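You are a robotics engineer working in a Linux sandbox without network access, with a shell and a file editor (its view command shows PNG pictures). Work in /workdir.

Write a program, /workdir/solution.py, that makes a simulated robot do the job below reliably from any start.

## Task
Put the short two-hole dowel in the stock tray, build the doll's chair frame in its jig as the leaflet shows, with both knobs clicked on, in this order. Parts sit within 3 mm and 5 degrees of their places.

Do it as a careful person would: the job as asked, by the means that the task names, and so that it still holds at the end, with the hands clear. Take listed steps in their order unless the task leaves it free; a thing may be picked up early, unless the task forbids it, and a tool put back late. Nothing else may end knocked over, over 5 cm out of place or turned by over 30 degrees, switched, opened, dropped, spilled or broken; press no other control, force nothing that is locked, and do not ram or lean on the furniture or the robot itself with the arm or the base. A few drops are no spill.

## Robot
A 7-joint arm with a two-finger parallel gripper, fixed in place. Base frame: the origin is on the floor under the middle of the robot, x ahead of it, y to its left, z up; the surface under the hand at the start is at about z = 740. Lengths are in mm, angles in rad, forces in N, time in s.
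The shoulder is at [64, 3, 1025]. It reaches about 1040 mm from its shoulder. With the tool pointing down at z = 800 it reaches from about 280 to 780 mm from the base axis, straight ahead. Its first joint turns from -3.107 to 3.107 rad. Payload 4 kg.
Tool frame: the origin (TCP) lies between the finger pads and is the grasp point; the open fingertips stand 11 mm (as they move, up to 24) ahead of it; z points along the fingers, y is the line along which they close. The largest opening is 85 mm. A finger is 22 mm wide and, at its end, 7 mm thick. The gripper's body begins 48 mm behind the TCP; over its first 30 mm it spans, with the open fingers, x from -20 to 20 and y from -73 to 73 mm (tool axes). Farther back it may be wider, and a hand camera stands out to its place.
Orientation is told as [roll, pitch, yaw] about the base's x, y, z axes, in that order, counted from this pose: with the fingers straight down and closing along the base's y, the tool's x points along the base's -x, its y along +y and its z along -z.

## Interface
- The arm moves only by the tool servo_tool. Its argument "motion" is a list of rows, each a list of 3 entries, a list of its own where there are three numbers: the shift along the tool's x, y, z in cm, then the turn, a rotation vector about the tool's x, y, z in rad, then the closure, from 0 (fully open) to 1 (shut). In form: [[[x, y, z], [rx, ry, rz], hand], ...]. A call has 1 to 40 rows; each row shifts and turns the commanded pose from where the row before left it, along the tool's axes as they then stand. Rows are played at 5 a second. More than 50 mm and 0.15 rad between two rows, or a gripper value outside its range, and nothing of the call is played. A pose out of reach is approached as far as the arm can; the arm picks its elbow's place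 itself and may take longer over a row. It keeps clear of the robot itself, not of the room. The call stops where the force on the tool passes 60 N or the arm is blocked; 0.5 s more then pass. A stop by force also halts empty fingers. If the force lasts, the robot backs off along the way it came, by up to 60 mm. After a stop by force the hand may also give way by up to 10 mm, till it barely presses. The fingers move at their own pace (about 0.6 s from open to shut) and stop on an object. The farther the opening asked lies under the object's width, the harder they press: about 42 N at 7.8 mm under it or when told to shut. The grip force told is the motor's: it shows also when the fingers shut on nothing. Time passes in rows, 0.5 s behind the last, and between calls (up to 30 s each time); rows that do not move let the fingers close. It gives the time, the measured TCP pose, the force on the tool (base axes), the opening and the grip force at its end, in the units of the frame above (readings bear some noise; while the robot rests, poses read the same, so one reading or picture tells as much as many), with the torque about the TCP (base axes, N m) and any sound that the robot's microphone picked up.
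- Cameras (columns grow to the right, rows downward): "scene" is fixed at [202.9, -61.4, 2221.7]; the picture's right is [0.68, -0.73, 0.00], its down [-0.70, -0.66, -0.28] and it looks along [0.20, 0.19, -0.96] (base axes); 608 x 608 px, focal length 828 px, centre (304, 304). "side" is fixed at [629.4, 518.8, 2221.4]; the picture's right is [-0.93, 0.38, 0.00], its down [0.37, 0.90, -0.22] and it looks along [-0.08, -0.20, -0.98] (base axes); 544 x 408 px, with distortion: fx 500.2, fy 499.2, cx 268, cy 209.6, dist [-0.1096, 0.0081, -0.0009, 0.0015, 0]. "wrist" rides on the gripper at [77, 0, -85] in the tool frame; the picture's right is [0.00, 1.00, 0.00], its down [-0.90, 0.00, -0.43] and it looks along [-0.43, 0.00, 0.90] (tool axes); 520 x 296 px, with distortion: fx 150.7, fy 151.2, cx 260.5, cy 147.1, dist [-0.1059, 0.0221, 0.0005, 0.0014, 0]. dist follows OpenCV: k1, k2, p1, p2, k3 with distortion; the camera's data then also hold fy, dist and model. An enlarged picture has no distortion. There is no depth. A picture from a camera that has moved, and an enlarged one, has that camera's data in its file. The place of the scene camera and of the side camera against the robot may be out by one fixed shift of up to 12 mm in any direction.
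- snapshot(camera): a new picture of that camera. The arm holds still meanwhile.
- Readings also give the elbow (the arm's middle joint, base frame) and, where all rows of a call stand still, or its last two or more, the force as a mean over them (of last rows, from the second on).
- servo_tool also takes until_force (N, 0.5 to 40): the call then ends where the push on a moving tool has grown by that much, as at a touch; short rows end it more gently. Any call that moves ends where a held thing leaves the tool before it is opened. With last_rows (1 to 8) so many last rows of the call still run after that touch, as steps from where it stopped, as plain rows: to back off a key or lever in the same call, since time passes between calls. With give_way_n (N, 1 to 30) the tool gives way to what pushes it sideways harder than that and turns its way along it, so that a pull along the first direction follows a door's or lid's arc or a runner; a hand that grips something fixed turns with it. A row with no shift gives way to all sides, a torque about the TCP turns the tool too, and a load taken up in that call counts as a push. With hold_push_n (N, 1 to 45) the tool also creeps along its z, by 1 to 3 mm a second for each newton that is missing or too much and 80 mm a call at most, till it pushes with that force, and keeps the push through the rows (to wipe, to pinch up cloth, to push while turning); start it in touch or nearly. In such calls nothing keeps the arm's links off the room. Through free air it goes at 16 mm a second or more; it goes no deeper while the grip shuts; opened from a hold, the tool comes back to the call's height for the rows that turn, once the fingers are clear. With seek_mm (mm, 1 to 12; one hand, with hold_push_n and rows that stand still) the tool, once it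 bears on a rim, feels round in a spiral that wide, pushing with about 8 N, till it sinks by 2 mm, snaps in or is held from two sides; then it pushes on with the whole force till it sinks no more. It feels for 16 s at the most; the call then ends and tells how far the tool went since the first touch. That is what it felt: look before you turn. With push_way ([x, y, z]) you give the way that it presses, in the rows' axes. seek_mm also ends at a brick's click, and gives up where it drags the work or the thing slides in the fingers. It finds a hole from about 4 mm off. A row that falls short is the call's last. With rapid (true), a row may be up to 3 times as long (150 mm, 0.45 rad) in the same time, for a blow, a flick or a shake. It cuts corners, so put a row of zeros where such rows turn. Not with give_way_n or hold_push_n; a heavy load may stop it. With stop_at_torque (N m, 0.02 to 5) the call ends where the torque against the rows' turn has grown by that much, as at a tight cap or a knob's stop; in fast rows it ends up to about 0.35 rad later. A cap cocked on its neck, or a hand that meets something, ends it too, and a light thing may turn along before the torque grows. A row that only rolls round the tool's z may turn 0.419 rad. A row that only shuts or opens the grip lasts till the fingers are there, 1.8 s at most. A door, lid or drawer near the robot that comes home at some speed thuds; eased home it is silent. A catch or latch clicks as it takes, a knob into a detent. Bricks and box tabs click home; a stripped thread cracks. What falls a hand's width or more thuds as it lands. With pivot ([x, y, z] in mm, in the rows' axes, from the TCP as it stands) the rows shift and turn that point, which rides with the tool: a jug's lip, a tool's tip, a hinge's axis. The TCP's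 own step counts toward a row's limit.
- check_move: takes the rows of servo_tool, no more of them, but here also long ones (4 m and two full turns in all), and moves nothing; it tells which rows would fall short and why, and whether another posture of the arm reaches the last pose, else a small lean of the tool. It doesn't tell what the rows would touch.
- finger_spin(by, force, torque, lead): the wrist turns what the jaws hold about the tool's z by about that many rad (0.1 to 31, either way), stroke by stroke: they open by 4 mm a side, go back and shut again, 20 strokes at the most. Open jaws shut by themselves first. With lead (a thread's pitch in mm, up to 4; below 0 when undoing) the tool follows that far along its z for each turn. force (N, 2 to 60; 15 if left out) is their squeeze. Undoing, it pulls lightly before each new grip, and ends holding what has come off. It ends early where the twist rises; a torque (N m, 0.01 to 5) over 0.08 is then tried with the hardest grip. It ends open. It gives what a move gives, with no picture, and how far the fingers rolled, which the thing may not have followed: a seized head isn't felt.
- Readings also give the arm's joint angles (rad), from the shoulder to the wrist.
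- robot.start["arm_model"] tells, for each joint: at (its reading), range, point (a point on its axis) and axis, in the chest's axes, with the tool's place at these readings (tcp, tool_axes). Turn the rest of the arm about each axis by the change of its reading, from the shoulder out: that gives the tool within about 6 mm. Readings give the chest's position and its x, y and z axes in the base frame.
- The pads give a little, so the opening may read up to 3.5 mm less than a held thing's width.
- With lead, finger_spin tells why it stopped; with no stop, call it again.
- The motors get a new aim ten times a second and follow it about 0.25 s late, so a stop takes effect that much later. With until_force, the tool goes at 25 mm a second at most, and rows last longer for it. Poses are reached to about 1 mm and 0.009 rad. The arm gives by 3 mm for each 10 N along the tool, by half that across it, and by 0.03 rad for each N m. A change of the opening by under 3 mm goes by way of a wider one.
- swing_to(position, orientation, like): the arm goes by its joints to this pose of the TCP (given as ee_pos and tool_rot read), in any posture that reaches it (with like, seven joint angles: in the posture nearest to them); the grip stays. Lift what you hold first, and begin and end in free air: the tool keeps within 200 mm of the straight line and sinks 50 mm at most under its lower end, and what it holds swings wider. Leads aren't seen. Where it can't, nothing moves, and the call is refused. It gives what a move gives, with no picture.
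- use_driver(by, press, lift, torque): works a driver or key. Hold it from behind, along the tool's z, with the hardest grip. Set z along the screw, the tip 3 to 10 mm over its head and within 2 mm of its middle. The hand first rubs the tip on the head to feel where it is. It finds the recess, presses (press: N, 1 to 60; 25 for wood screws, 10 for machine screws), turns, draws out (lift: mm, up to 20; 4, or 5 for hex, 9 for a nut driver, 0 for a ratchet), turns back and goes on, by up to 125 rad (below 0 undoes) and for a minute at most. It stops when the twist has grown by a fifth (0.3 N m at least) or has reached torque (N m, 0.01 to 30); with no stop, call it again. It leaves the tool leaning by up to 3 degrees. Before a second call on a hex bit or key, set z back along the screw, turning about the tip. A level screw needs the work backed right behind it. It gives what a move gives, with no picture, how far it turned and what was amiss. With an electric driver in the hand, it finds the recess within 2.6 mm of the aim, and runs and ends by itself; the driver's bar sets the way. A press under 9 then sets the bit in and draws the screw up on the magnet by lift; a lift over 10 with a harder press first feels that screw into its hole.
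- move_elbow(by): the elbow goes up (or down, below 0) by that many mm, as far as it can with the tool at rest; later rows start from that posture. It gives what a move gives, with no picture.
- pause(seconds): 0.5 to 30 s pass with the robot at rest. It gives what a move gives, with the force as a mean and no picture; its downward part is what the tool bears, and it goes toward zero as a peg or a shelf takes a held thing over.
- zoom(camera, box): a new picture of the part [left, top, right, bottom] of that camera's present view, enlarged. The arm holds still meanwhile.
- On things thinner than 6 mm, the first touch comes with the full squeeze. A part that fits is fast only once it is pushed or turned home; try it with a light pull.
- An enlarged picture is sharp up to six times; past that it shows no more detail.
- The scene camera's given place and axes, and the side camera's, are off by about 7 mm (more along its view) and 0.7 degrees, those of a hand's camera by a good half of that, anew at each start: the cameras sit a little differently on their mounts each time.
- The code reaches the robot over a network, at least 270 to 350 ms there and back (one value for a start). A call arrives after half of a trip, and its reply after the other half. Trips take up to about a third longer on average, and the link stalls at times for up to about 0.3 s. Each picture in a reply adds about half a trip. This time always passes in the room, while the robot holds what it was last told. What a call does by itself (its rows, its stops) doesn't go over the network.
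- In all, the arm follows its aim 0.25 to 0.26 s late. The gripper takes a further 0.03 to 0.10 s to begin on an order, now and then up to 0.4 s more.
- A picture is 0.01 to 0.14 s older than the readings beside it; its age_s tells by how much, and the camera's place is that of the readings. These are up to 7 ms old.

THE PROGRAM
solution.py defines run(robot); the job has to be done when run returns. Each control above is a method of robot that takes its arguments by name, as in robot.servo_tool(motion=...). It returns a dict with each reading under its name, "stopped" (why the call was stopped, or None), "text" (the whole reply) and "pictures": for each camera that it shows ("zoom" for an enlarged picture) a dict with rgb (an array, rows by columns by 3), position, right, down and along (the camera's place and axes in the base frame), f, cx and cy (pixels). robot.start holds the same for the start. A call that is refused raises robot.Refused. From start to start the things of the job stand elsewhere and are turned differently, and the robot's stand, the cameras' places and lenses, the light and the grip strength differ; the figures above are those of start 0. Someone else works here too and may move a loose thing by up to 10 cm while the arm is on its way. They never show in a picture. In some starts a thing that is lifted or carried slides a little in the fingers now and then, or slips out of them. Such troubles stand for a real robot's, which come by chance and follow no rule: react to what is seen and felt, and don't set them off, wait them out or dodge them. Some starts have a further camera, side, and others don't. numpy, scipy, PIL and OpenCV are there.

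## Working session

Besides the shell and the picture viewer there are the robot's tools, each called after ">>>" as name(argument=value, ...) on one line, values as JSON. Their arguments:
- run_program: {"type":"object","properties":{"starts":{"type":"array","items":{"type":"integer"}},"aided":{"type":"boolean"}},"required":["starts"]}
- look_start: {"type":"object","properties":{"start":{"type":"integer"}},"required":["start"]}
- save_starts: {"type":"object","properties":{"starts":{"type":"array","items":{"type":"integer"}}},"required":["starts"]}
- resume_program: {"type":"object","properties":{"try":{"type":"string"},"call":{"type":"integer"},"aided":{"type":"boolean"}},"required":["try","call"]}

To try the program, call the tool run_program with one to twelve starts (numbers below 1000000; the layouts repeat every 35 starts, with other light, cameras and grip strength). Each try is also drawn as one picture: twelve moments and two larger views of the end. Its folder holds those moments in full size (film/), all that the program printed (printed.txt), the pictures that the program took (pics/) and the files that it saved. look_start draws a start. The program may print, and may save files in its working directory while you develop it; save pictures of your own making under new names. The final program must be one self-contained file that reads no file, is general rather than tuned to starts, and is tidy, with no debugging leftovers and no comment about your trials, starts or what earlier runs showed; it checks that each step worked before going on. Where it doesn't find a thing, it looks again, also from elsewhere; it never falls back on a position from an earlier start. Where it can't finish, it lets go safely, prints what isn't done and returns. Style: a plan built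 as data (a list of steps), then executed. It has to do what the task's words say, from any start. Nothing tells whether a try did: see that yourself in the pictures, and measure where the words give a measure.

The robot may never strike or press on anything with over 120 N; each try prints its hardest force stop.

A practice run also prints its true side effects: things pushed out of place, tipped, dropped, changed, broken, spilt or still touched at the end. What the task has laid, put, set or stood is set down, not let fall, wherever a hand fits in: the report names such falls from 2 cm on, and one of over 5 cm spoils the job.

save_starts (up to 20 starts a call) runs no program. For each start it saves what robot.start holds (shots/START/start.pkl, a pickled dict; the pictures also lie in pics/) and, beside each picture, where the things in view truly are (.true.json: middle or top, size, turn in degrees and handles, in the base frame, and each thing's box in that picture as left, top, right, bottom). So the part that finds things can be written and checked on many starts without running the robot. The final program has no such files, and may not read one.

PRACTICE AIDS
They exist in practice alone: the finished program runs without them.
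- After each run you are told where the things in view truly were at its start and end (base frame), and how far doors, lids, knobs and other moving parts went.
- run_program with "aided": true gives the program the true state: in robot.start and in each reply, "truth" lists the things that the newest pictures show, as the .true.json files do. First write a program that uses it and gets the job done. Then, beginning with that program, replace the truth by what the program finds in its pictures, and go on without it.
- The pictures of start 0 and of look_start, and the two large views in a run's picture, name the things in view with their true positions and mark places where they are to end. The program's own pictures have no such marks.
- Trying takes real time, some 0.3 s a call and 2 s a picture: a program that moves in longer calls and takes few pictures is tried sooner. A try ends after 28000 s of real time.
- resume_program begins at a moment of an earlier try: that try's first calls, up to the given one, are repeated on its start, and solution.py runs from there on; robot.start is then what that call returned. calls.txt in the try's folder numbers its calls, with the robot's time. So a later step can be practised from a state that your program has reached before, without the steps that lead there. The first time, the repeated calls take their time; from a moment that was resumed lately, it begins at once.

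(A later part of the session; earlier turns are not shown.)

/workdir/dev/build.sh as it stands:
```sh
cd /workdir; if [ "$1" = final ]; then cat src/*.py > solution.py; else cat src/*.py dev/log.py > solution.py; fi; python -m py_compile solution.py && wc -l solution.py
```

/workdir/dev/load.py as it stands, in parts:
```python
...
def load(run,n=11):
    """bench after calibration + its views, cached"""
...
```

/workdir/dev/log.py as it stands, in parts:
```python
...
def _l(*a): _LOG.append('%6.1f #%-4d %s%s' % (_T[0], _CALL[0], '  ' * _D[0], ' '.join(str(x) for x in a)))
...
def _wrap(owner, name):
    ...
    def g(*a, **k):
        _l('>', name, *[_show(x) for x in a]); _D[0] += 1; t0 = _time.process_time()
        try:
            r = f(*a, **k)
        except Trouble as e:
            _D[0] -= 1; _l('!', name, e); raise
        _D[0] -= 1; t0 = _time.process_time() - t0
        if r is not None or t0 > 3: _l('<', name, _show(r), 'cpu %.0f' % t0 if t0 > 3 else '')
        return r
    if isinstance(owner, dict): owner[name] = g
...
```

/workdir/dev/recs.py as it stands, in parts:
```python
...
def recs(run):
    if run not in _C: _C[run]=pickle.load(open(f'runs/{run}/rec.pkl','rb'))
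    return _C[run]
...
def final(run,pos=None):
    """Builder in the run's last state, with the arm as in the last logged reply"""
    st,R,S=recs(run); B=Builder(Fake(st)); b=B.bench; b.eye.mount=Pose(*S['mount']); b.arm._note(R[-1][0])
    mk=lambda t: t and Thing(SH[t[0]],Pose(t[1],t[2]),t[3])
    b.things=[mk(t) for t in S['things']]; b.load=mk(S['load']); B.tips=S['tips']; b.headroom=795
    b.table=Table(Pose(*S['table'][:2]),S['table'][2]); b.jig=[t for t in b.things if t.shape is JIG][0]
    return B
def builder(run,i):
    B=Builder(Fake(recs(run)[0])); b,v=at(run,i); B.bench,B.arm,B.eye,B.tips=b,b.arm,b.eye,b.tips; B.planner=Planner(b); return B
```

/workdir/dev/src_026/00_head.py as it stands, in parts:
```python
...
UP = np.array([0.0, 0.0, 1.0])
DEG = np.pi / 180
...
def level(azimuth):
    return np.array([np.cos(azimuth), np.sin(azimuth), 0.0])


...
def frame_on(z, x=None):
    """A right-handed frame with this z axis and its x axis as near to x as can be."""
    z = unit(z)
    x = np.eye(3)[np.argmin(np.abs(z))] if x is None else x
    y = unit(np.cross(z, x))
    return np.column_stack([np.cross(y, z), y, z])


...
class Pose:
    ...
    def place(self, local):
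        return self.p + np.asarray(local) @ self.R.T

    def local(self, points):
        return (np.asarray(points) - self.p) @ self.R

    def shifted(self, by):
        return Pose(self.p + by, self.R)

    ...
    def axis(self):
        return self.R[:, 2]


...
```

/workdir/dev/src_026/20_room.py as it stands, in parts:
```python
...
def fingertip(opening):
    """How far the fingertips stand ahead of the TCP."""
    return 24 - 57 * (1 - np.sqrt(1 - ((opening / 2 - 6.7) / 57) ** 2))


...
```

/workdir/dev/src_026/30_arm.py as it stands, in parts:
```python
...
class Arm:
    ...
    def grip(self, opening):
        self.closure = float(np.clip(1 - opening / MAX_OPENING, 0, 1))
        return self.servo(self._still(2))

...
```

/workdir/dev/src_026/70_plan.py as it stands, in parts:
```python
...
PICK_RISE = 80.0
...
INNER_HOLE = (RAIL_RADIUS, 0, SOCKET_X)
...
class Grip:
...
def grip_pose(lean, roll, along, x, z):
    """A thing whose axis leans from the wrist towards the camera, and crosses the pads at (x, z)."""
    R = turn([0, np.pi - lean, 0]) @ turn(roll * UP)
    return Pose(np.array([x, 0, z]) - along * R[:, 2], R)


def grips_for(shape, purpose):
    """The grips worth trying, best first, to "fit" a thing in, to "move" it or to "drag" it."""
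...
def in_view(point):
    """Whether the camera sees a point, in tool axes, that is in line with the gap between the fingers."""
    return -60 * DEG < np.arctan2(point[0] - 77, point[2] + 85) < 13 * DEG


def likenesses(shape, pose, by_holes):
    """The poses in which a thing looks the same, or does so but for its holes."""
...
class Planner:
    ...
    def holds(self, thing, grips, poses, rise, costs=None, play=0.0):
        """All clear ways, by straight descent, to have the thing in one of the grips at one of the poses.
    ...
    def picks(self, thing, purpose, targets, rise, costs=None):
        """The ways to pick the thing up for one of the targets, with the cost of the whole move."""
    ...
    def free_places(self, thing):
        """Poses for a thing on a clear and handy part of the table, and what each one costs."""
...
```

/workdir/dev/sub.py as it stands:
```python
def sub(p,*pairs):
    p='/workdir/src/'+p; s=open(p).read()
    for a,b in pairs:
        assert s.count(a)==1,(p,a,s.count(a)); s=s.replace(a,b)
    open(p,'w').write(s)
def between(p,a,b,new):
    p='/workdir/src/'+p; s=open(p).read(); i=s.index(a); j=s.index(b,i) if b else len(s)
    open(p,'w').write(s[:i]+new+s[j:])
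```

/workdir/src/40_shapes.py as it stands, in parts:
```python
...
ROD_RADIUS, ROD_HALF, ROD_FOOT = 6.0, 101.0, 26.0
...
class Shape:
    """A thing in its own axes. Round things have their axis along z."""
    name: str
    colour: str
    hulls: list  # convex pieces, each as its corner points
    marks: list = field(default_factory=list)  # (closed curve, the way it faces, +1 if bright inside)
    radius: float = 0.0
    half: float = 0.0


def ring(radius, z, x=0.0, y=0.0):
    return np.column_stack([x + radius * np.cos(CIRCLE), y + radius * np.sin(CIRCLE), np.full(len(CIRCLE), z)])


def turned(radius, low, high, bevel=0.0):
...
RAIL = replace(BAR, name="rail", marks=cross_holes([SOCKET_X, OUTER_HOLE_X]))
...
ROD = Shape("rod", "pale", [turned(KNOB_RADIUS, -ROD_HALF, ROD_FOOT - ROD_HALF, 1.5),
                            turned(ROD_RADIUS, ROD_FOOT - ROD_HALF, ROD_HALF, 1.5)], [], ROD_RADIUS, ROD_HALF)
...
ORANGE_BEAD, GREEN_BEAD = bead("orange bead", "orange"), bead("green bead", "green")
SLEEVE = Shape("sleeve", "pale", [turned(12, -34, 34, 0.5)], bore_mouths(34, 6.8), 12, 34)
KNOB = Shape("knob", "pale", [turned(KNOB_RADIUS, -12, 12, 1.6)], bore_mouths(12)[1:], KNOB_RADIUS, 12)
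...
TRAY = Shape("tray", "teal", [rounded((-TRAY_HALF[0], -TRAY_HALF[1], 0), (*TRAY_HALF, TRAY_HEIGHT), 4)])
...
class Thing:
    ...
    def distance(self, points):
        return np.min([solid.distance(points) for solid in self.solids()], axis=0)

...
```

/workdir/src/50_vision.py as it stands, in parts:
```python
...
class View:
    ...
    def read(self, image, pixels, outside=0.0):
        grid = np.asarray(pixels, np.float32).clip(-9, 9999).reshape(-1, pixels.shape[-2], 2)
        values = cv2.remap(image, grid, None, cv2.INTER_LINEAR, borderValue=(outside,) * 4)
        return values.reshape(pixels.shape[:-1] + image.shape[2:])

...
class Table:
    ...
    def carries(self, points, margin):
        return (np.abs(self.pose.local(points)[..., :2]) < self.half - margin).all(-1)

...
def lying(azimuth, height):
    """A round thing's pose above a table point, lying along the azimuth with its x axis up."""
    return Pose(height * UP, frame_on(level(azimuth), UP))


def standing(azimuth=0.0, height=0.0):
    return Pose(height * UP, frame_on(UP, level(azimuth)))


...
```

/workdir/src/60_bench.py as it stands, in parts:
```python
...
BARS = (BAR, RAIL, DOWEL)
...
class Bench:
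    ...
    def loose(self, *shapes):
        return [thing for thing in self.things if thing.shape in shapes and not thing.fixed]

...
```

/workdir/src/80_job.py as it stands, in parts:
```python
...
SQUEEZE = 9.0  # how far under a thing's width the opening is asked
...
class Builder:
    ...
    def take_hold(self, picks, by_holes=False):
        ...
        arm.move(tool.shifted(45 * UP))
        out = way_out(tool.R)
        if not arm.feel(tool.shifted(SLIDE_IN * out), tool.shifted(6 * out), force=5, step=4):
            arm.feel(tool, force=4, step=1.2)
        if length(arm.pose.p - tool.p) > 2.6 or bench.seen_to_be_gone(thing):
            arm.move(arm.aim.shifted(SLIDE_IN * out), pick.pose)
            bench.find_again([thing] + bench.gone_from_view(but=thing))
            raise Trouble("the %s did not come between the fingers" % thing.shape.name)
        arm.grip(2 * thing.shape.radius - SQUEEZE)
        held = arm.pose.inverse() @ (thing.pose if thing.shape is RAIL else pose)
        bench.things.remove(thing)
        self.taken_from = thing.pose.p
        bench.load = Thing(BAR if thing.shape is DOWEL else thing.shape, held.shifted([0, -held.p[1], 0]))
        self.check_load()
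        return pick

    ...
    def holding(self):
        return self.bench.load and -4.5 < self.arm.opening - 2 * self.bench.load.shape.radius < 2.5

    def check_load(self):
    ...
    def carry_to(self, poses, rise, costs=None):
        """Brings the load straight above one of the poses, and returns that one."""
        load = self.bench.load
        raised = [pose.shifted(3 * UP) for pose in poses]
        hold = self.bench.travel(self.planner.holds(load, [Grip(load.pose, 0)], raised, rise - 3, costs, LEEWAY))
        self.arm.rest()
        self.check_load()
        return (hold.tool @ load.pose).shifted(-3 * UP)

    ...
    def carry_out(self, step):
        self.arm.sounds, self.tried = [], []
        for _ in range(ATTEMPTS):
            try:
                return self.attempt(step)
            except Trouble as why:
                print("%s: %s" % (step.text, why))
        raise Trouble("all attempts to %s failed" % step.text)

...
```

```bash
cd /workdir && cat dev/recs.py dev/sub.py dev/dry.py; ls runs | tail -20; cat /tmp/s1.txt; ps aux | grep python | head
```

```text
exec(open('/workdir/dev/common.py').read())
SH={s.name:s for s in list(globals().values()) if isinstance(s,Shape)}
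class Fake:
    def __init__(s,st): s.start=st
_C={}
def recs(run):
    if run not in _C: _C[run]=pickle.load(open(f'runs/{run}/rec.pkl','rb'))
    return _C[run]
def at(run,i):
    """bench and view as they were at picture i"""
    st,R,_=recs(run); r,z,S,T=R[i]
    b=Bench(Fake(st)); b.eye.mount=Pose(*S['mount']); b.arm._note(r)
    mk=lambda t: t and Thing(SH[t[0]],Pose(t[1],t[2]),t[3])
    b.things=[mk(t) for t in S['things']]; b.load=mk(S['load']); b.tips=S['tips']; b.truth=T; b.headroom=795
    if S['table']: b.table=Table(Pose(*S['table'][:2]),S['table'][2]); b.jig=[t for t in b.things if t.shape is JIG][0]
    return b,View(z,b.arm.pose,b.arm.opening,b.eye.mount)
def believed(b): return b.things+([Thing(b.load.shape,b.arm.pose@b.load.pose)] if b.load else [])
if __name__=='__main__' and sys.argv[0].endswith('recs.py'):
    run=sys.argv[1]; ims=[]; s=float(os.environ.get('S',1))
    for i in sys.argv[2:]:
        b,v=at(run,int(i)); im=draw(v,[] if os.environ.get('RAW') else believed(b),s); cv2.putText(im,i,(4,16),0,.6,(255,255,0),2); ims.append(im)
    sheet(ims,int(os.environ.get('C',2 if s>1 else 3)))
def show(v,shape,pose,hid=None,s=1.5,w=0.7):
    im=draw(v,[],s); P,n,t,d,_=edges(v,shape,pose,w,v.hidden if hid is None else hid); u=v.project(pose.place(P)); miss=np.sum(n*(t-u),1)
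    for a,m,k in zip((u+.5)*s-.5,miss,d): cv2.circle(im,tuple(a.round().astype(int)),1,(0,0,255) if k<=.3 else (0,200,0) if abs(m)<1.5 else (255,0,0),-1)
    return im
def measured(run):
    import re
    L=open(f'runs/{run}/log.txt').read().split('\n'); out=[]
    for a,b in zip(L,L[1:]):
        m=re.search(r'> measure +<(.*?) \[(.*?)\]',a)
        if m and 'rec' in b: out.append((int(b.split()[-1]),m[1],np.array(m[2].split(),float)))
    return out
NAME={'tray':'tray inside','rack':'rest','rod':'rod','sleeve':'sleeve','knob':'end knob','orange bead':'bead','green bead':'bead','rail':'four','dowel':'two','rail or dowel':'hole'}
def err(T,shape,p):
    T=[t for t in T or [] if NAME.get(shape.name,'?') in t['name']]
    return min((p-t.get('centre',t.get('top')) for t in T),key=length).round(1) if T else None
def held(run,ids,prior=None,draw_it=True):
    b,_=at(run,ids[0]); V=[at(run,i)[1] for i in ids]; P=b.arm.pose@(prior or b.load.pose); t0=time.time()
    f=fit_held(V,b.load.shape,P); G0=b.arm.pose.inverse()@P; G=b.arm.pose.inverse()@f.pose
    w=rotvec_of(G.R@G0.R.T)/DEG
    print(run,ids,b.load.shape.name,'sup %.2f n%d'%(f.support,f.count),'dp(tool)',G.p-G0.p,'swing %.1f roll %.1f'%(w[1],w@G0.axis),'p',G.p,'err',err(b.truth,b.load.shape,f.pose.p),'%.1fs'%(time.time()-t0))
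    return [show(v,b.load.shape,f.pose,s=1) for v in V]
def final(run,pos=None):
    """Builder in the run's last state, with the arm as in the last logged reply"""
    st,R,S=recs(run); B=Builder(Fake(st)); b=B.bench; b.eye.mount=Pose(*S['mount']); b.arm._note(R[-1][0])
    mk=lambda t: t and Thing(SH[t[0]],Pose(t[1],t[2]),t[3])
    b.things=[mk(t) for t in S['things']]; b.load=mk(S['load']); B.tips=S['tips']; b.headroom=795
    b.table=Table(Pose(*S['table'][:2]),S['table'][2]); b.jig=[t for t in b.things if t.shape is JIG][0]
    return B
def builder(run,i):
    B=Builder(Fake(recs(run)[0])); b,v=at(run,i); B.bench,B.arm,B.eye,B.tips=b,b.arm,b.eye,b.tips; B.planner=Planner(b); return B
def sub(p,*pairs):
    p='/workdir/src/'+p; s=open(p).read()
    for a,b in pairs:
        assert s.count(a)==1,(p,a,s.count(a)); s=s.replace(a,b)
    open(p,'w').write(s)
def between(p,a,b,new):
    p='/workdir/src/'+p; s=open(p).read(); i=s.index(a); j=s.index(b,i) if b else len(s)
    open(p,'w').write(s[:i]+new+s[j:])
"""kinematic dry run: python dev/dry.py RUN... (env SEED to shuffle things)"""
exec(open('/workdir/dev/recs.py').read())
class Sim:
    class Refused(Exception): pass
    def __init__(s,st,r): s.start=st; s.r=dict(r); s.kin=Kinematics(st); s.q=np.array(r['joint angles']); s.P=pose_of(r); s.w=85; s.B=None; s.n=0
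    def rep(s,stop=None):
        return {'ee_pos':s.P.p,'tool_rot':Rotation.from_matrix(s.P.R@DOWNWARD).as_euler('xyz'),'joint angles':s.q,'grip_width':s.w,'ft_force':[0,0,0],'stopped':stop,'heard':'snap'}
    def ik(s,P):
        q=s.q.copy()
        for _ in range(12):
            Q=q+np.vstack([np.zeros(7),1e-4*np.eye(7)]); p,R,_e=s.kin.forward(Q)
            E=np.hstack([P.p-p,200*Rotation.from_matrix(P.R@R.transpose(0,2,1)).as_rotvec()]); 
            if length(E[0])<.2: s.q=q; return True
            J=(E[0]-E[1:]).T/1e-4; q=q+J.T@np.linalg.solve(J@J.T+25*np.eye(6),E[0]); q=np.clip(q,s.kin.limits[:,0],s.kin.limits[:,1])
        return False
    def servo_tool(s,motion,until_force=None):
        b=s.B.bench
        for sh,sw,c in motion:
            P=s.P@Pose(10*np.array(sh,float),turn(sw))
            if until_force and b.load and P.p[2]<s.P.p[2]-.5:
                L=P@b.load.pose; low=min(L.place(h)[:,2].min() for h in b.load.shape.hulls)
                if low<(s.floor if s.B.engaged else b.table.pose.p[2])-.5: return s.rep('touch')
            if not s.ik(P): print('   SHORT',P.p); return s.rep('short')
            s.P=P; s.w=max(85*(1-c),s.hw if c>1-s.hw/85 else 0)
        return s.rep()
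    def swing_to(s,position,like,orientation):
        s.q=np.array(like); s.P=pose_of({'ee_pos':position,'tool_rot':orientation}); s.ik(s.P); s.n+=1; return s.rep()
def desc(h):
    G=h.grip.pose;return f"lean {np.degrees(np.arctan2(G.axis[0],-G.axis[2])):.0f} roll {np.degrees(np.arcsin(G.R[1,0])):.0f} p{G.p.round()} tilt {np.degrees(np.arccos(min(1,-h.tool.R[2,2]))):.0f} yroll {np.degrees(np.arcsin(h.tool.R[2,1])):.0f} cost {h.cost:.1f}"
def dry(run,seed=0,verbose=False):
    st,R,_=recs(run); i=11; b0,_v=at(run,i); rng=np.random.default_rng(seed)
    sim=Sim(st,R[10][0]); B=Builder(sim); sim.B=B; b=B.bench; sim.hw=0
    b.things,b.table,b.jig,b.headroom=b0.things,b0.table,b0.jig,795; b.eye.mount=b0.eye.mount; b.arm._note(sim.rep()); b.arm._take_aim()
    b.confirm=lambda t:None; b.seen_in_place=lambda t,*a:t.pose; b.search_for=lambda *a:None; b.tell_bars_apart=lambda:None; B.work_loose=lambda r:print('   work loose')
    def find_again(ts):
        for t in ts:
            if t not in b.things: b.things.append(t); print('   left at',b.table.pose.local(t.pose.p).round())
    b.find_again=find_again
    def see(step,part):
        for sd in (-1,1): B.tips[sd]=b.jig.pose.place((sd*SOCKET_X,0,TIP_HEIGHT))
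    B.see_tips=see; B.measure_load=lambda:None
    th=B.take_hold
    def take(picks,*a):
        sim.hw=2*picks[0].thing.shape.radius; p=th(picks,*a)
        b.load.pose=Pose(rng.normal(0,.4,3),np.eye(3))@b.load.pose.swung(b.load.pose.p,rng.normal(0,.01,3))
        if verbose or p.cost>7: print('  ',p.thing.shape.name,len(picks),desc(p))
        return p
    B.take_hold=take
    ea=b.arm.edge_away
    def edge(sk,so):
        p=b.arm.aim.p; r=b.arm.room(b.arm.q[None],sk,so); ea(sk,so); print('   edge',b.load and b.load.shape.name,r,(b.arm.aim.p-p).round(),b.arm.room(b.arm.q[None],sk,so))
    b.arm.edge_away=edge
    print(run,[s.name for s in b.missing()]); t0=time.time()
    try:
        for s in PLAN:
            sim.floor=b.table.pose.p[2]+s.foot; B.carry_out(s)
    except Trouble as e: print('  FAILED',e)
    print('   cpu %.0f swings %d'%(time.time()-t0,sim.n),flush=True); return B
if __name__=='__main__' and sys.argv[0].endswith('dry.py'):
    ATTEMPTS=4
    for run in sys.argv[1:]: dry(run,int(os.environ.get('SEED',0)),os.environ.get('V'))
022_start16
022_start20
022_start29
022_start8
023_start16
024_start29
025_start0
025_start2
026_start10
026_start11
026_start12
026_start13
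026_start14
026_start15
026_start17
026_start18
026_start19
026_start4
026_start7
026_start9
026_start9 63s missing [] ['rail', 'rail', 'dowel'] []
026_start4 55s missing [] ['rail', 'rail', 'dowel'] []
026_start7 53s missing [] ['rail', 'dowel', 'rail'] []
026_start10 55s missing [] ['rail', 'rail', 'dowel'] []
agent     7388  0.0  0.0   4320  2668 ?        S    01:12   0:00 grep python
```

```bash
cd /workdir && cat runs/026_start18/printed.txt | head -30; grep -n "take_stock\|find_again\|picks\|fetch" runs/026_start18/log.txt | tail -30; cat runs/026_start15/printed.txt
```

```text
click the second knob on: no click was heard
click the second knob on: the knob was not in its place
click the second knob on: the knob cannot be gripped where it lies
click the second knob on: the knob cannot be gripped where it lies
click the second knob on: the knob cannot be gripped where it lies
click the second knob on: the knob cannot be gripped where it lies
click the second knob on: the knob cannot be gripped where it lies
click the second knob on: the knob cannot be gripped where it lies
click the second knob on: the knob cannot be gripped where it lies
click the second knob on: the knob cannot be gripped where it lies
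click the second knob on: the knob cannot be gripped where it lies
Stopped: all attempts to click the second knob on failed. Not done: click the second knob on.
t 1561.5 calls 531 pics 136
1220:1430.2 #498            > take_stock  [, , ] 
1222:1430.2 #498        < find_again  cpu 4
1223:1430.2 #498      ! fetch the knob cannot be gripped where it lies
1226:1430.2 #498      > fetch  click the second knob on
1227:1430.2 #498        > picks  <knob [449.3 -14.1 750. ]> fit [36] 40.0
1228:1430.2 #498        < picks [] 
1230:1430.2 #498          > picks  <knob [449.3 -14.1 750. ]> move [216] 80.0 [216]
1231:1430.2 #498          < picks [] 
1233:1430.2 #498        > find_again  [<knob [449.3 -14.1 750. ]>]
1252:1474.3 #509            > take_stock  [, , ] 
1254:1474.3 #509        < find_again  cpu 3
1255:1474.3 #509      ! fetch the knob cannot be gripped where it lies
1258:1474.3 #509      > fetch  click the second knob on
1259:1474.3 #509        > picks  <knob [449.2 -14.3 750. ]> fit [36] 40.0
1260:1474.3 #509        < picks [] 
1262:1474.3 #509          > picks  <knob [449.2 -14.3 750. ]> move [216] 80.0 [216]
1263:1474.3 #509          < picks [] 
1265:1474.3 #509        > find_again  [<knob [449.2 -14.3 750. ]>]
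1284:1517.5 #520            > take_stock  [, , ] 
1286:1517.5 #520        < find_again  cpu 4
1287:1517.5 #520      ! fetch the knob cannot be gripped where it lies
1290:1517.5 #520      > fetch  click the second knob on
1291:1517.5 #520        > picks  <knob [448.6 -14.3 750. ]> fit [36] 40.0
1292:1517.5 #520        < picks [] 
1294:1517.5 #520          > picks  <knob [448.6 -14.3 750. ]> move [216] 80.0 [216]
1295:1517.5 #520          < picks [] 
1297:1517.5 #520        > find_again  [<knob [448.6 -14.3 750. ]>]
1316:1561.5 #531            > take_stock  [, , ] 
1318:1561.5 #531        < find_again  cpu 4
1319:1561.5 #531      ! fetch the knob cannot be gripped where it lies
click the second knob on: the knob cannot be gripped where it lies
t 1076.0 calls 428 pics 106
```

```bash
cd /workdir && cat > /tmp/t.py <<'E'
exec(open('/workdir/dev/recs.py').read())
for run in ('026_start18','026_start15'):
    st,R,S=recs(run)
    for i in range(len(R)-1,-1,-1):
        c=R[i][2]['call']
        if run.endswith('15') and c>380: continue
        if any(t[0]=='knob' and not t[3] for t in R[i][2]['things']): break
    B=builder(run,i) if run.endswith('15') else final(run); b=B.bench
    print(run,i,c)
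    for k in b.loose(KNOB):
        print(' knob',b.jig.pose.local(k.pose.p),k.pose.axis@b.jig.pose.R,'table',b.table.pose.local(k.pose.p),b.table.half,'robot',b.jig.pose.local(b.arm.kin.shoulder))
        print('  near',[(t.shape.name,round(float(t.distance(k.pose.p)),1)) for t in b.things if t is not k and t.distance(k.pose.p)<60])
        for purpose in ('fit','move'):
            g=grips_for(KNOB,purpose); h=B.planner.holds(k,g,likenesses(KNOB,k.pose,False),PICK_RISE); print('  ',purpose,len(g),len(h))
E
sh dev/build.sh; python /tmp/t.py; grep -n "knob" runs/026_start15/log.txt | head -30
```

```text
2033 solution.py
026_start18 102 397
 knob [86.49 50.17 11.  ] [ 0.92  0.39 -0.  ] table [ -73.72 -126.07   11.  ] [545. 350.] robot [100.02 439.38 285.94]
  near [('jig', 15.2), ('rod', 39.2), ('rail', 47.8), ('orange bead', 59.2)]
   fit 192 0
   move 192 0
026_start15 96 379
 knob [-47.69 -46.14  12.  ] [0. 0. 1.] table [ 44.82 -28.94  12.  ] [527.5 345. ] robot [ 57.5  557.58 284.51]
  near [('jig', 11.1), ('rod', 50.3), ('rail', 43.9)]
   fit 192 0
   move 192 0
866: 899.0 #363  > carry_out  click the first knob on
867: 899.0 #363    > attempt  click the first knob on
868: 899.0 #363      > fetch  click the first knob on
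869: 899.0 #363        > picks  <knob [383.3 624.1 752.3]> fit [36] 40.0
871: 899.0 #363        > picks  <knob [561.1 352.6 752.3]> fit [36] 40.0
881: 924.8 #367            > confirm  <knob [383.3 624.1 752.3]>
885: 924.8 #368              > measure  <knob [383.3 624.1 752.3]>
891: 932.4 #372            > measure  <knob [383.5 624.9 752.3]>
898: 937.7 #375      > fit_in  click the first knob on
905: 943.1 #377        > enter  click the first knob on [0, 0]
909: 944.7 #379            > fit_held [] knob Pose([535.7 269.8 976.6] ax[  0.2   0.  100. ])
918: 956.6 #384      > inspect  click the first knob on
924: 969.1 #387        > measure  <knob [557.  291.5 948.3]>
928: 969.1 #388      > see_tips  click the first knob on Pose([555.5 291.3 948.3] ax[ -0.  -0. 100.])
931: 969.1 #388  > carry_out  click the second knob on
932: 969.1 #388    > attempt  click the second knob on
933: 969.1 #388      > fetch  click the second knob on
934: 969.1 #388        > picks  <knob [561.1 352.6 752.3]> fit [36] 40.0
936: 969.1 #388        > relocate  <knob [561.1 352.6 752.3]>
937: 969.1 #388          > picks  <knob [561.1 352.6 752.3]> move [216] 80.0 [216]
940: 969.1 #388        > find_again  [<knob [561.1 352.6 752.3]>]
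941: 969.1 #388          > search_for  knob [561.1 352.6 752.3]
964:1012.0 #401      ! fetch the knob cannot be gripped where it lies
965:1012.0 #401    ! attempt the knob cannot be gripped where it lies
966:1012.0 #401    > attempt  click the second knob on
967:1012.0 #401      > fetch  click the second knob on
968:1012.0 #401        > picks  <knob [561.9 352.7 752.3]> fit [36] 40.0
979:1033.6 #406            > confirm  <knob [561.9 352.7 752.3]>
983:1033.6 #407              > measure  <knob [561.9 352.7 752.3]>
989:1040.9 #411            > measure  <knob [561.7 353.4 752.2]>
```

```bash
cd /workdir && cat > /tmp/e.py <<'E'
exec(open('/workdir/dev/sub.py').read())
between('70_plan.py','def grips_for(shape, purpose):','def in_view(point):','''def grips_for(shape, purpose):
    """The grips worth trying, best first, to "fit" a thing in, to "move" it or to "drag" it."""
    final = purpose == "fit"
    if shape in BARS:
        leans, best_lean = (45, 60, 72, 82, 90, 98, 108, 120, 135), 90
        places = (75, -75, 100, -100, 115, -115, 128, -128) if purpose == "drag" else (
            0, -6, 6, -13, 13, -22, 22, -34, 34)
    elif shape is ROD:
        leans, best_lean, places = (55, 65, 75, 85, -65, -75), 70, (10, 20, 30, -10, -30, 75)
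    elif shape is KNOB:
        leans, best_lean, places = (0, 15, 30, 45, 60, 75, -15, -30), 20, (0, 3)
    else:
        leans, best_lean = (0, 15, 30, 42, 53, 60, 70, -40, -50), 45
        places = (8, 22, -8) if shape is SLEEVE else (0,)
    small = shape.half < 30
    if shape.half < 100 and not final:
        leans += (-60, -90, 90, 120, -120)
    rolls = (0, -8, 8, -16, 16, -21, 21, -26, 26, -34, 34) if shape is RAIL and final else (0,)
    pad_xs = (0,) + (-4.5, 4.5) * small + (-8, 8) * (small and not final)
    pad_zs = (9, 14, 17.5, 19.5, 22) + (20.7, 22.8, 24.3) * (shape in BARS and not final)
    grips = []
    for lean, roll, along, x, z in product(np.array(leans) * DEG, np.array(rolls) * DEG, places, pad_xs, pad_zs):
        pose = grip_pose(lean, roll, along, x, z)
        beyond = fingertip(2 * shape.radius) - z
        margin = min(beyond, 11 - abs(x)) if small else (
            beyond * abs(np.sin(lean)) + (5 if final else 7) * abs(np.cos(lean)))
        if margin < (4 if final else 2.9) or (shape is RAIL and final and not in_view(pose.place(INNER_HOLE))):
            continue
        cost = abs(lean - best_lean * DEG) + abs(roll) + abs(along - places[0]) / 60 + 5 / margin
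        if shape is ROD and final:  # only its two ends together tell how it sits in the fingers
            cost += sum(2 for end in (-ROD_HALF, ROD_HALF) if not in_view(pose.place(end * UP)))
        grips.append(Grip(pose, cost))
    if shape is KNOB and not final:  # as long as it is thick, it can be taken by its ends too
        grips += [Grip(Pose(np.array([x, 0, z]), frame_on([0, 1, 0])), 3 + abs(x) / 4)
                  for x, z in product((0, -5, 5, -9, 9, -12, 12), (16, 20, 24))]
    return sorted(grips, key=lambda grip: grip.cost)


''')
E
python /tmp/e.py; sh dev/build.sh; python /tmp/t.py
cat > dev/hem.py <<'E'
exec(open('/workdir/dev/recs.py').read())
rng=np.random.default_rng(0)
for run in sys.argv[1:]:
    B=final(run); b=B.bench
    b.things=[t for t in b.things if t.shape is not KNOB]
    for shape in (KNOB,GREEN_BEAD,SLEEVE):
      for stand in (1,0):
        res=''
        for n in range(12):
            base=b.jig if n<8 else b.loose(TRAY)[0]
            d=level(rng.uniform(0,2*np.pi)); side=rng.choice([-1,1]); x=rng.uniform(-125,125)
            st=standing(0,shape.half) if stand else lying(rng.uniform(0,2*np.pi),shape.radius)
            for y in np.arange(40,120,.5):
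                P=st.shifted(np.append(base.pose.place((x,side*y,0))[:2],b.table.pose.p[2]))
                if base.distance(P.place(np.vstack(shape.hulls))).min()>0.2: break
            k=Thing(shape,P)
            if min(t.distance(P.place(np.vstack(shape.hulls))).min() for t in b.things)<0 or not b.table.carries(P.p,20): res+='-'; continue
            b.things.append(k)
            try:
                places,costs=B.planner.free_places(k); t0=time.time()
                res+='Y' if B.planner.picks(k,'move',places,PICK_RISE,costs) else 'n'
            finally: b.things.remove(k)
        print(run,shape.name,'stand' if stand else 'lying',res,'%.1fs'%(time.time()-t0),flush=True)
E
timeout 500 python dev/hem.py 026_start18 026_start15
```

```text
2037 solution.py
026_start18 102 397
 knob [86.49 50.17 11.  ] [ 0.92  0.39 -0.  ] table [ -73.72 -126.07   11.  ] [545. 350.] robot [100.02 439.38 285.94]
  near [('jig', 15.2), ('rod', 39.2), ('rail', 47.8), ('orange bead', 59.2)]
   fit 192 0
   move 541 8
026_start15 96 379
 knob [-47.69 -46.14  12.  ] [0. 0. 1.] table [ 44.82 -28.94  12.  ] [527.5 345. ] robot [ 57.5  557.58 284.51]
  near [('jig', 11.1), ('rod', 50.3), ('rail', 43.9)]
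   fit 192 0
   move 541 12
026_start18 knob stand YYYYYYYYYYYY 14.2s
026_start18 knob lying nnnYnnYnYYnY 1.5s
026_start18 green bead stand nnnnnnnnYYYY 5.9s
026_start18 green bead lying YnnnnYnnnnnn 1.1s
026_start18 sleeve stand YYYYYYYYYYYY 4.1s
026_start18 sleeve lying YYnYYYYY-YYY 3.3s
```

```bash
cd /workdir && cat /tmp/s1.txt; cat > /tmp/t2.py <<'E'
exec(open('/workdir/dev/recs.py').read())
B=final('026_start18'); b=B.bench
b.things=[t for t in b.things if t.shape is not KNOB]
for shape in (KNOB,GREEN_BEAD):
  for x in (0,60,100):
    P=b.jig.pose@standing(0,shape.half).shifted([x,35.3+shape.radius,0]); k=Thing(shape,P)
    for purpose in ('fit','move'):
        g=grips_for(shape,purpose); h=B.planner.holds(k,g,likenesses(shape,P,False),PICK_RISE)
        print(shape.name,x,purpose,len(g),len(h),sorted({(round(np.degrees(np.arctan2(a.grip.pose.axis[0],-a.grip.pose.axis[2]))),*a.grip.pose.p.round()[::2].tolist()) for a in h})[:12])
E
python /tmp/t2.py
```

```text
026_start9 63s missing [] ['rail', 'rail', 'dowel'] []
026_start4 55s missing [] ['rail', 'rail', 'dowel'] []
026_start7 53s missing [] ['rail', 'dowel', 'rail'] []
026_start10 55s missing [] ['rail', 'rail', 'dowel'] []
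026_start11 62s missing [] ['rail', 'rail', 'dowel'] []
026_start12 74s missing [] ['rail', 'rail', 'dowel'] []
026_start13 70s missing [] ['rail', 'rail', 'dowel'] []
026_start14 77s missing [] ['rail', 'rail', 'dowel'] []
022_start16 79s missing [] ['rail', 'dowel', 'rail'] []
knob 0 fit 192 10 [(-15, -4.0, 17.0), (-15, -4.0, 18.0), (-15, -4.0, 20.0), (-15, -4.0, 22.0)]
knob 0 move 541 28 [(-15, -8.0, 20.0), (-15, -7.0, 20.0), (-15, -7.0, 22.0), (-15, -4.0, 17.0), (-15, -4.0, 18.0), (-15, -4.0, 20.0), (-15, -4.0, 22.0)]
knob 60 fit 192 10 [(-15, -4.0, 17.0), (-15, -4.0, 18.0), (-15, -4.0, 20.0), (-15, -4.0, 22.0)]
knob 60 move 541 28 [(-15, -8.0, 20.0), (-15, -7.0, 20.0), (-15, -7.0, 22.0), (-15, -4.0, 17.0), (-15, -4.0, 18.0), (-15, -4.0, 20.0), (-15, -4.0, 22.0)]
knob 100 fit 192 10 [(-15, -4.0, 17.0), (-15, -4.0, 18.0), (-15, -4.0, 20.0), (-15, -4.0, 22.0)]
knob 100 move 541 28 [(-15, -8.0, 20.0), (-15, -7.0, 20.0), (-15, -7.0, 22.0), (-15, -4.0, 17.0), (-15, -4.0, 18.0), (-15, -4.0, 20.0), (-15, -4.0, 22.0)]
green bead 0 fit 108 0 []
green bead 0 move 280 0 []
green bead 60 fit 108 0 []
green bead 60 move 280 0 []
green bead 100 fit 108 0 []
green bead 100 move 280 0 []
```

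```bash
cd /workdir && cat > /tmp/e.py <<'E'
exec(open('/workdir/dev/sub.py').read())
sub('70_plan.py',("        leans += (-60, -90, 90, 120, -120)\n","        leans = (0, 15, 30, 45, 60, 75, 90, 120, -15, -25, -40, -60, -90, -120)\n"),
("""    if shape is KNOB and not final:  # as long as it is thick, it can be taken by its ends too""","""    if shape is KNOB and not final:  # being about as long as it is thick, it can be taken by its ends too"""))
E
python /tmp/e.py; sh dev/build.sh; timeout 560 python dev/hem.py 026_start18
```

```text
2037 solution.py
026_start18 knob stand YYYYYYYYYYYY 15.7s
026_start18 knob lying nnnYnnYnYYnY 2.0s
026_start18 green bead stand YYYYYYYYYYYY 6.2s
026_start18 green bead lying YYnYnYnnnnnn 1.1s
026_start18 sleeve stand YYYYYYYYYYYY 3.4s
026_start18 sleeve lying YYnYYYYY-YYY 3.7s
```

```bash
cd /workdir && cat > /tmp/e.py <<'E'
exec(open('/workdir/dev/sub.py').read())
sub('70_plan.py',("""    if shape is KNOB and not final:  # being about as long as it is thick, it can be taken by its ends too""","""    if small and not final:  # being about as long as it is thick, it can be taken by its ends too"""))
sub('40_shapes.py',("""    half: float = 0.0

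""","""    half: float = 0.0

    @property
    def least_width(self):
        return 2 * min(self.radius, self.half)

"""))
sub('80_job.py',("arm.grip(2 * thing.shape.radius - SQUEEZE)","arm.grip(thing.shape.least_width - SQUEEZE)"),
("""        return self.bench.load and -4.5 < self.arm.opening - 2 * self.bench.load.shape.radius < 2.5
""","""        load = self.bench.load
        return load and load.shape.least_width - 4.5 < self.arm.opening < 2 * load.shape.radius + 2.5
"""))
E
grep -n "least_width" src/*.py || python /tmp/e.py; sh dev/build.sh; grep -n "least_width" src/*.py; sed -i 's/for shape in (KNOB,GREEN_BEAD,SLEEVE)/for shape in (GREEN_BEAD,)/; s/for stand in (1,0)/for stand in (0,)/' dev/hem.py; timeout 400 python dev/hem.py 026_start18
```

```text
2042 solution.py
src/40_shapes.py:30:    def least_width(self):
src/80_job.py:158:        arm.grip(thing.shape.least_width - SQUEEZE)
src/80_job.py:190:        return load and load.shape.least_width - 4.5 < self.arm.opening < 2 * load.shape.radius + 2.5
026_start18 green bead lying YnYYYYnYnYnY 4.0s
```

```bash
cd /workdir && cat > /tmp/e.py <<'E'
exec(open('/workdir/dev/sub.py').read())
sub('80_job.py',("""    except Trouble as why:
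        print("Stopped""","""    except Exception as why:
        print("Stopped"""))
s=open('/workdir/dev/log.py').read()
s=s.replace("""            _D[0] -= 1; _l('!', name, e); raise
""","""            _D[0] -= 1; _l('!', name, e); raise
        except Exception:
            _D[0] -= 1; _l('!!', name, _tb.format_exc()[-900:]); raise
""")
open('/workdir/dev/log.py','w').write(s)
E
python /tmp/e.py; sh dev/build.sh; rm -rf dev/src_027; cp -r src dev/src_027; df -h /workdir | tail -1
```

```text
2044 solution.py
/dev/vda        252G  4.6G   77G   6% /
```

>>> run_program(starts=[18,19], aided=true)

```text
start 18: the program ran to its end; ended at 1173 s after 413 calls; force stops 0; side effects: none; picture: runs/027_start18/film.png
truly, at the start (base frame, mm): short two-hole dowel middle [291.0, -432.0, 753.0], turned -91.0 degrees; stock tray inside top [320.0, 0.0, 745.0], turned -90.0 degrees; knobbed rod middle [442.0, -379.0, 758.0], turned -8.0 degrees; four-hole rail middle [392.0, -369.0, 765.0], turned -98.0 degrees; frame bead middle [606.0, -98.0, 751.0], turned 45.0 degrees; frame bead middle [500.0, 340.0, 751.0], turned -97.0 degrees; corded sleeve middle [623.0, -201.0, 774.0], turned -178.0 degrees; knobbed rod middle [493.0, -386.0, 758.0], turned -8.0 degrees; four-hole rail middle [544.0, -390.0, 765.0], turned -98.0 degrees; frame bead middle [567.0, 179.0, 751.0], turned 50.0 degrees; frame bead middle [395.0, -183.0, 751.0], turned -15.0 degrees; corded sleeve middle [335.0, 330.0, 774.0], turned 57.0 degrees; end knob middle [458.0, 112.0, 752.0], turned -17.0 degrees; end knob middle [600.0, 228.0, 752.0], turned 87.0 degrees; stock tray middle [320.0, 0.0, 755.0], turned -90.0 degrees
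truly, at the end (base frame, mm): short two-hole dowel middle [319.0, -1.0, 758.0], turned -90.0 degrees; stock tray inside top [320.0, 0.0, 745.0], turned -90.0 degrees; knobbed rod middle [500.0, -12.0, 847.0], turned 60.0 degrees; four-hole rail middle [500.0, -100.0, 922.0], turned -90.0 degrees; frame bead middle [500.0, -188.0, 808.0], turned 35.0 degrees; frame bead middle [500.0, -188.0, 898.0], turned -137.0 degrees; corded sleeve middle [501.0, -188.0, 853.0], turned 162.0 degrees; knobbed rod middle [500.0, -188.0, 847.0], turned 50.0 degrees; four-hole rail middle [500.0, -100.0, 785.0], turned -90.0 degrees; frame bead middle [500.0, -12.0, 808.0], turned 21.0 degrees; frame bead middle [500.0, -12.0, 898.0], turned -15.0 degrees; corded sleeve middle [500.0, -11.0, 853.0], turned 7.0 degrees; end knob middle [500.0, -188.0, 948.0], turned -28.0 degrees; end knob middle [500.0, -12.0, 948.0], turned 41.0 degrees; stock tray middle [320.0, 0.0, 755.0], turned -90.0 degrees; long dowel rest middle [440.0, -376.0, 748.0], turned -98.0 degrees
click the first knob on: the knob was not where it had been
t 1172.1 calls 413 pics 106

start 19: the program ran to its end; ended at 1080 s after 411 calls; force stops 0; side effects: none; picture: runs/027_start19/film.png
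truly, at the start (base frame, mm): short two-hole dowel middle [481.0, -104.0, 765.0], turned -92.0 degrees; stock tray inside top [370.0, 300.0, 745.0], turned -90.0 degrees; knobbed rod middle [588.0, -111.0, 758.0], turned -3.0 degrees; four-hole rail middle [537.0, -106.0, 765.0], turned -92.0 degrees; frame bead middle [631.0, 160.0, 751.0], turned 151.0 degrees; frame bead middle [557.0, 624.0, 751.0], turned -105.0 degrees; corded sleeve middle [631.0, 213.0, 774.0], turned 121.0 degrees; knobbed rod middle [639.0, -113.0, 758.0], turned -3.0 degrees; four-hole rail middle [772.0, -163.0, 753.0], turned 48.0 degrees; frame bead middle [465.0, 204.0, 751.0], turned 29.0 degrees; frame bead middle [641.0, 416.0, 751.0], turned 128.0 degrees; corded sleeve middle [455.0, 430.0, 774.0], turned -158.0 degrees; end knob middle [482.0, 514.0, 752.0], turned 53.0 degrees; end knob middle [477.0, 351.0, 752.0], turned -99.0 degrees; stock tray middle [370.0, 300.0, 755.0], turned -90.0 degrees
truly, at the end (base frame, mm): short two-hole dowel middle [370.0, 299.0, 758.0], turned -90.0 degrees; stock tray inside top [370.0, 300.0, 745.0], turned -90.0 degrees; knobbed rod middle [550.0, 288.0, 847.0], turned -22.0 degrees; four-hole rail middle [550.0, 200.0, 785.0], turned 90.0 degrees; frame bead middle [550.0, 112.0, 808.0], turned 140.0 degrees; frame bead middle [550.0, 289.0, 898.0], turned -155.0 degrees; corded sleeve middle [550.0, 112.0, 853.0], turned 121.0 degrees; knobbed rod middle [550.0, 112.0, 847.0], turned -46.0 degrees; four-hole rail middle [550.0, 201.0, 922.0], turned 90.0 degrees; frame bead middle [550.0, 288.0, 808.0], turned -32.0 degrees; frame bead middle [551.0, 112.0, 898.0], turned 68.0 degrees; corded sleeve middle [550.0, 289.0, 853.0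], turned -178.0 degrees; end knob middle [550.0, 112.0, 948.0], turned -37.0 degrees; end knob middle [550.0, 288.0, 948.0], turned -99.0 degrees; stock tray middle [370.0, 300.0, 755.0], turned -90.0 degrees; chair frame leaflet middle [795.0, 229.0, 873.0], turned -87.0 degrees
t 1078.7 calls 411 pics 104
```

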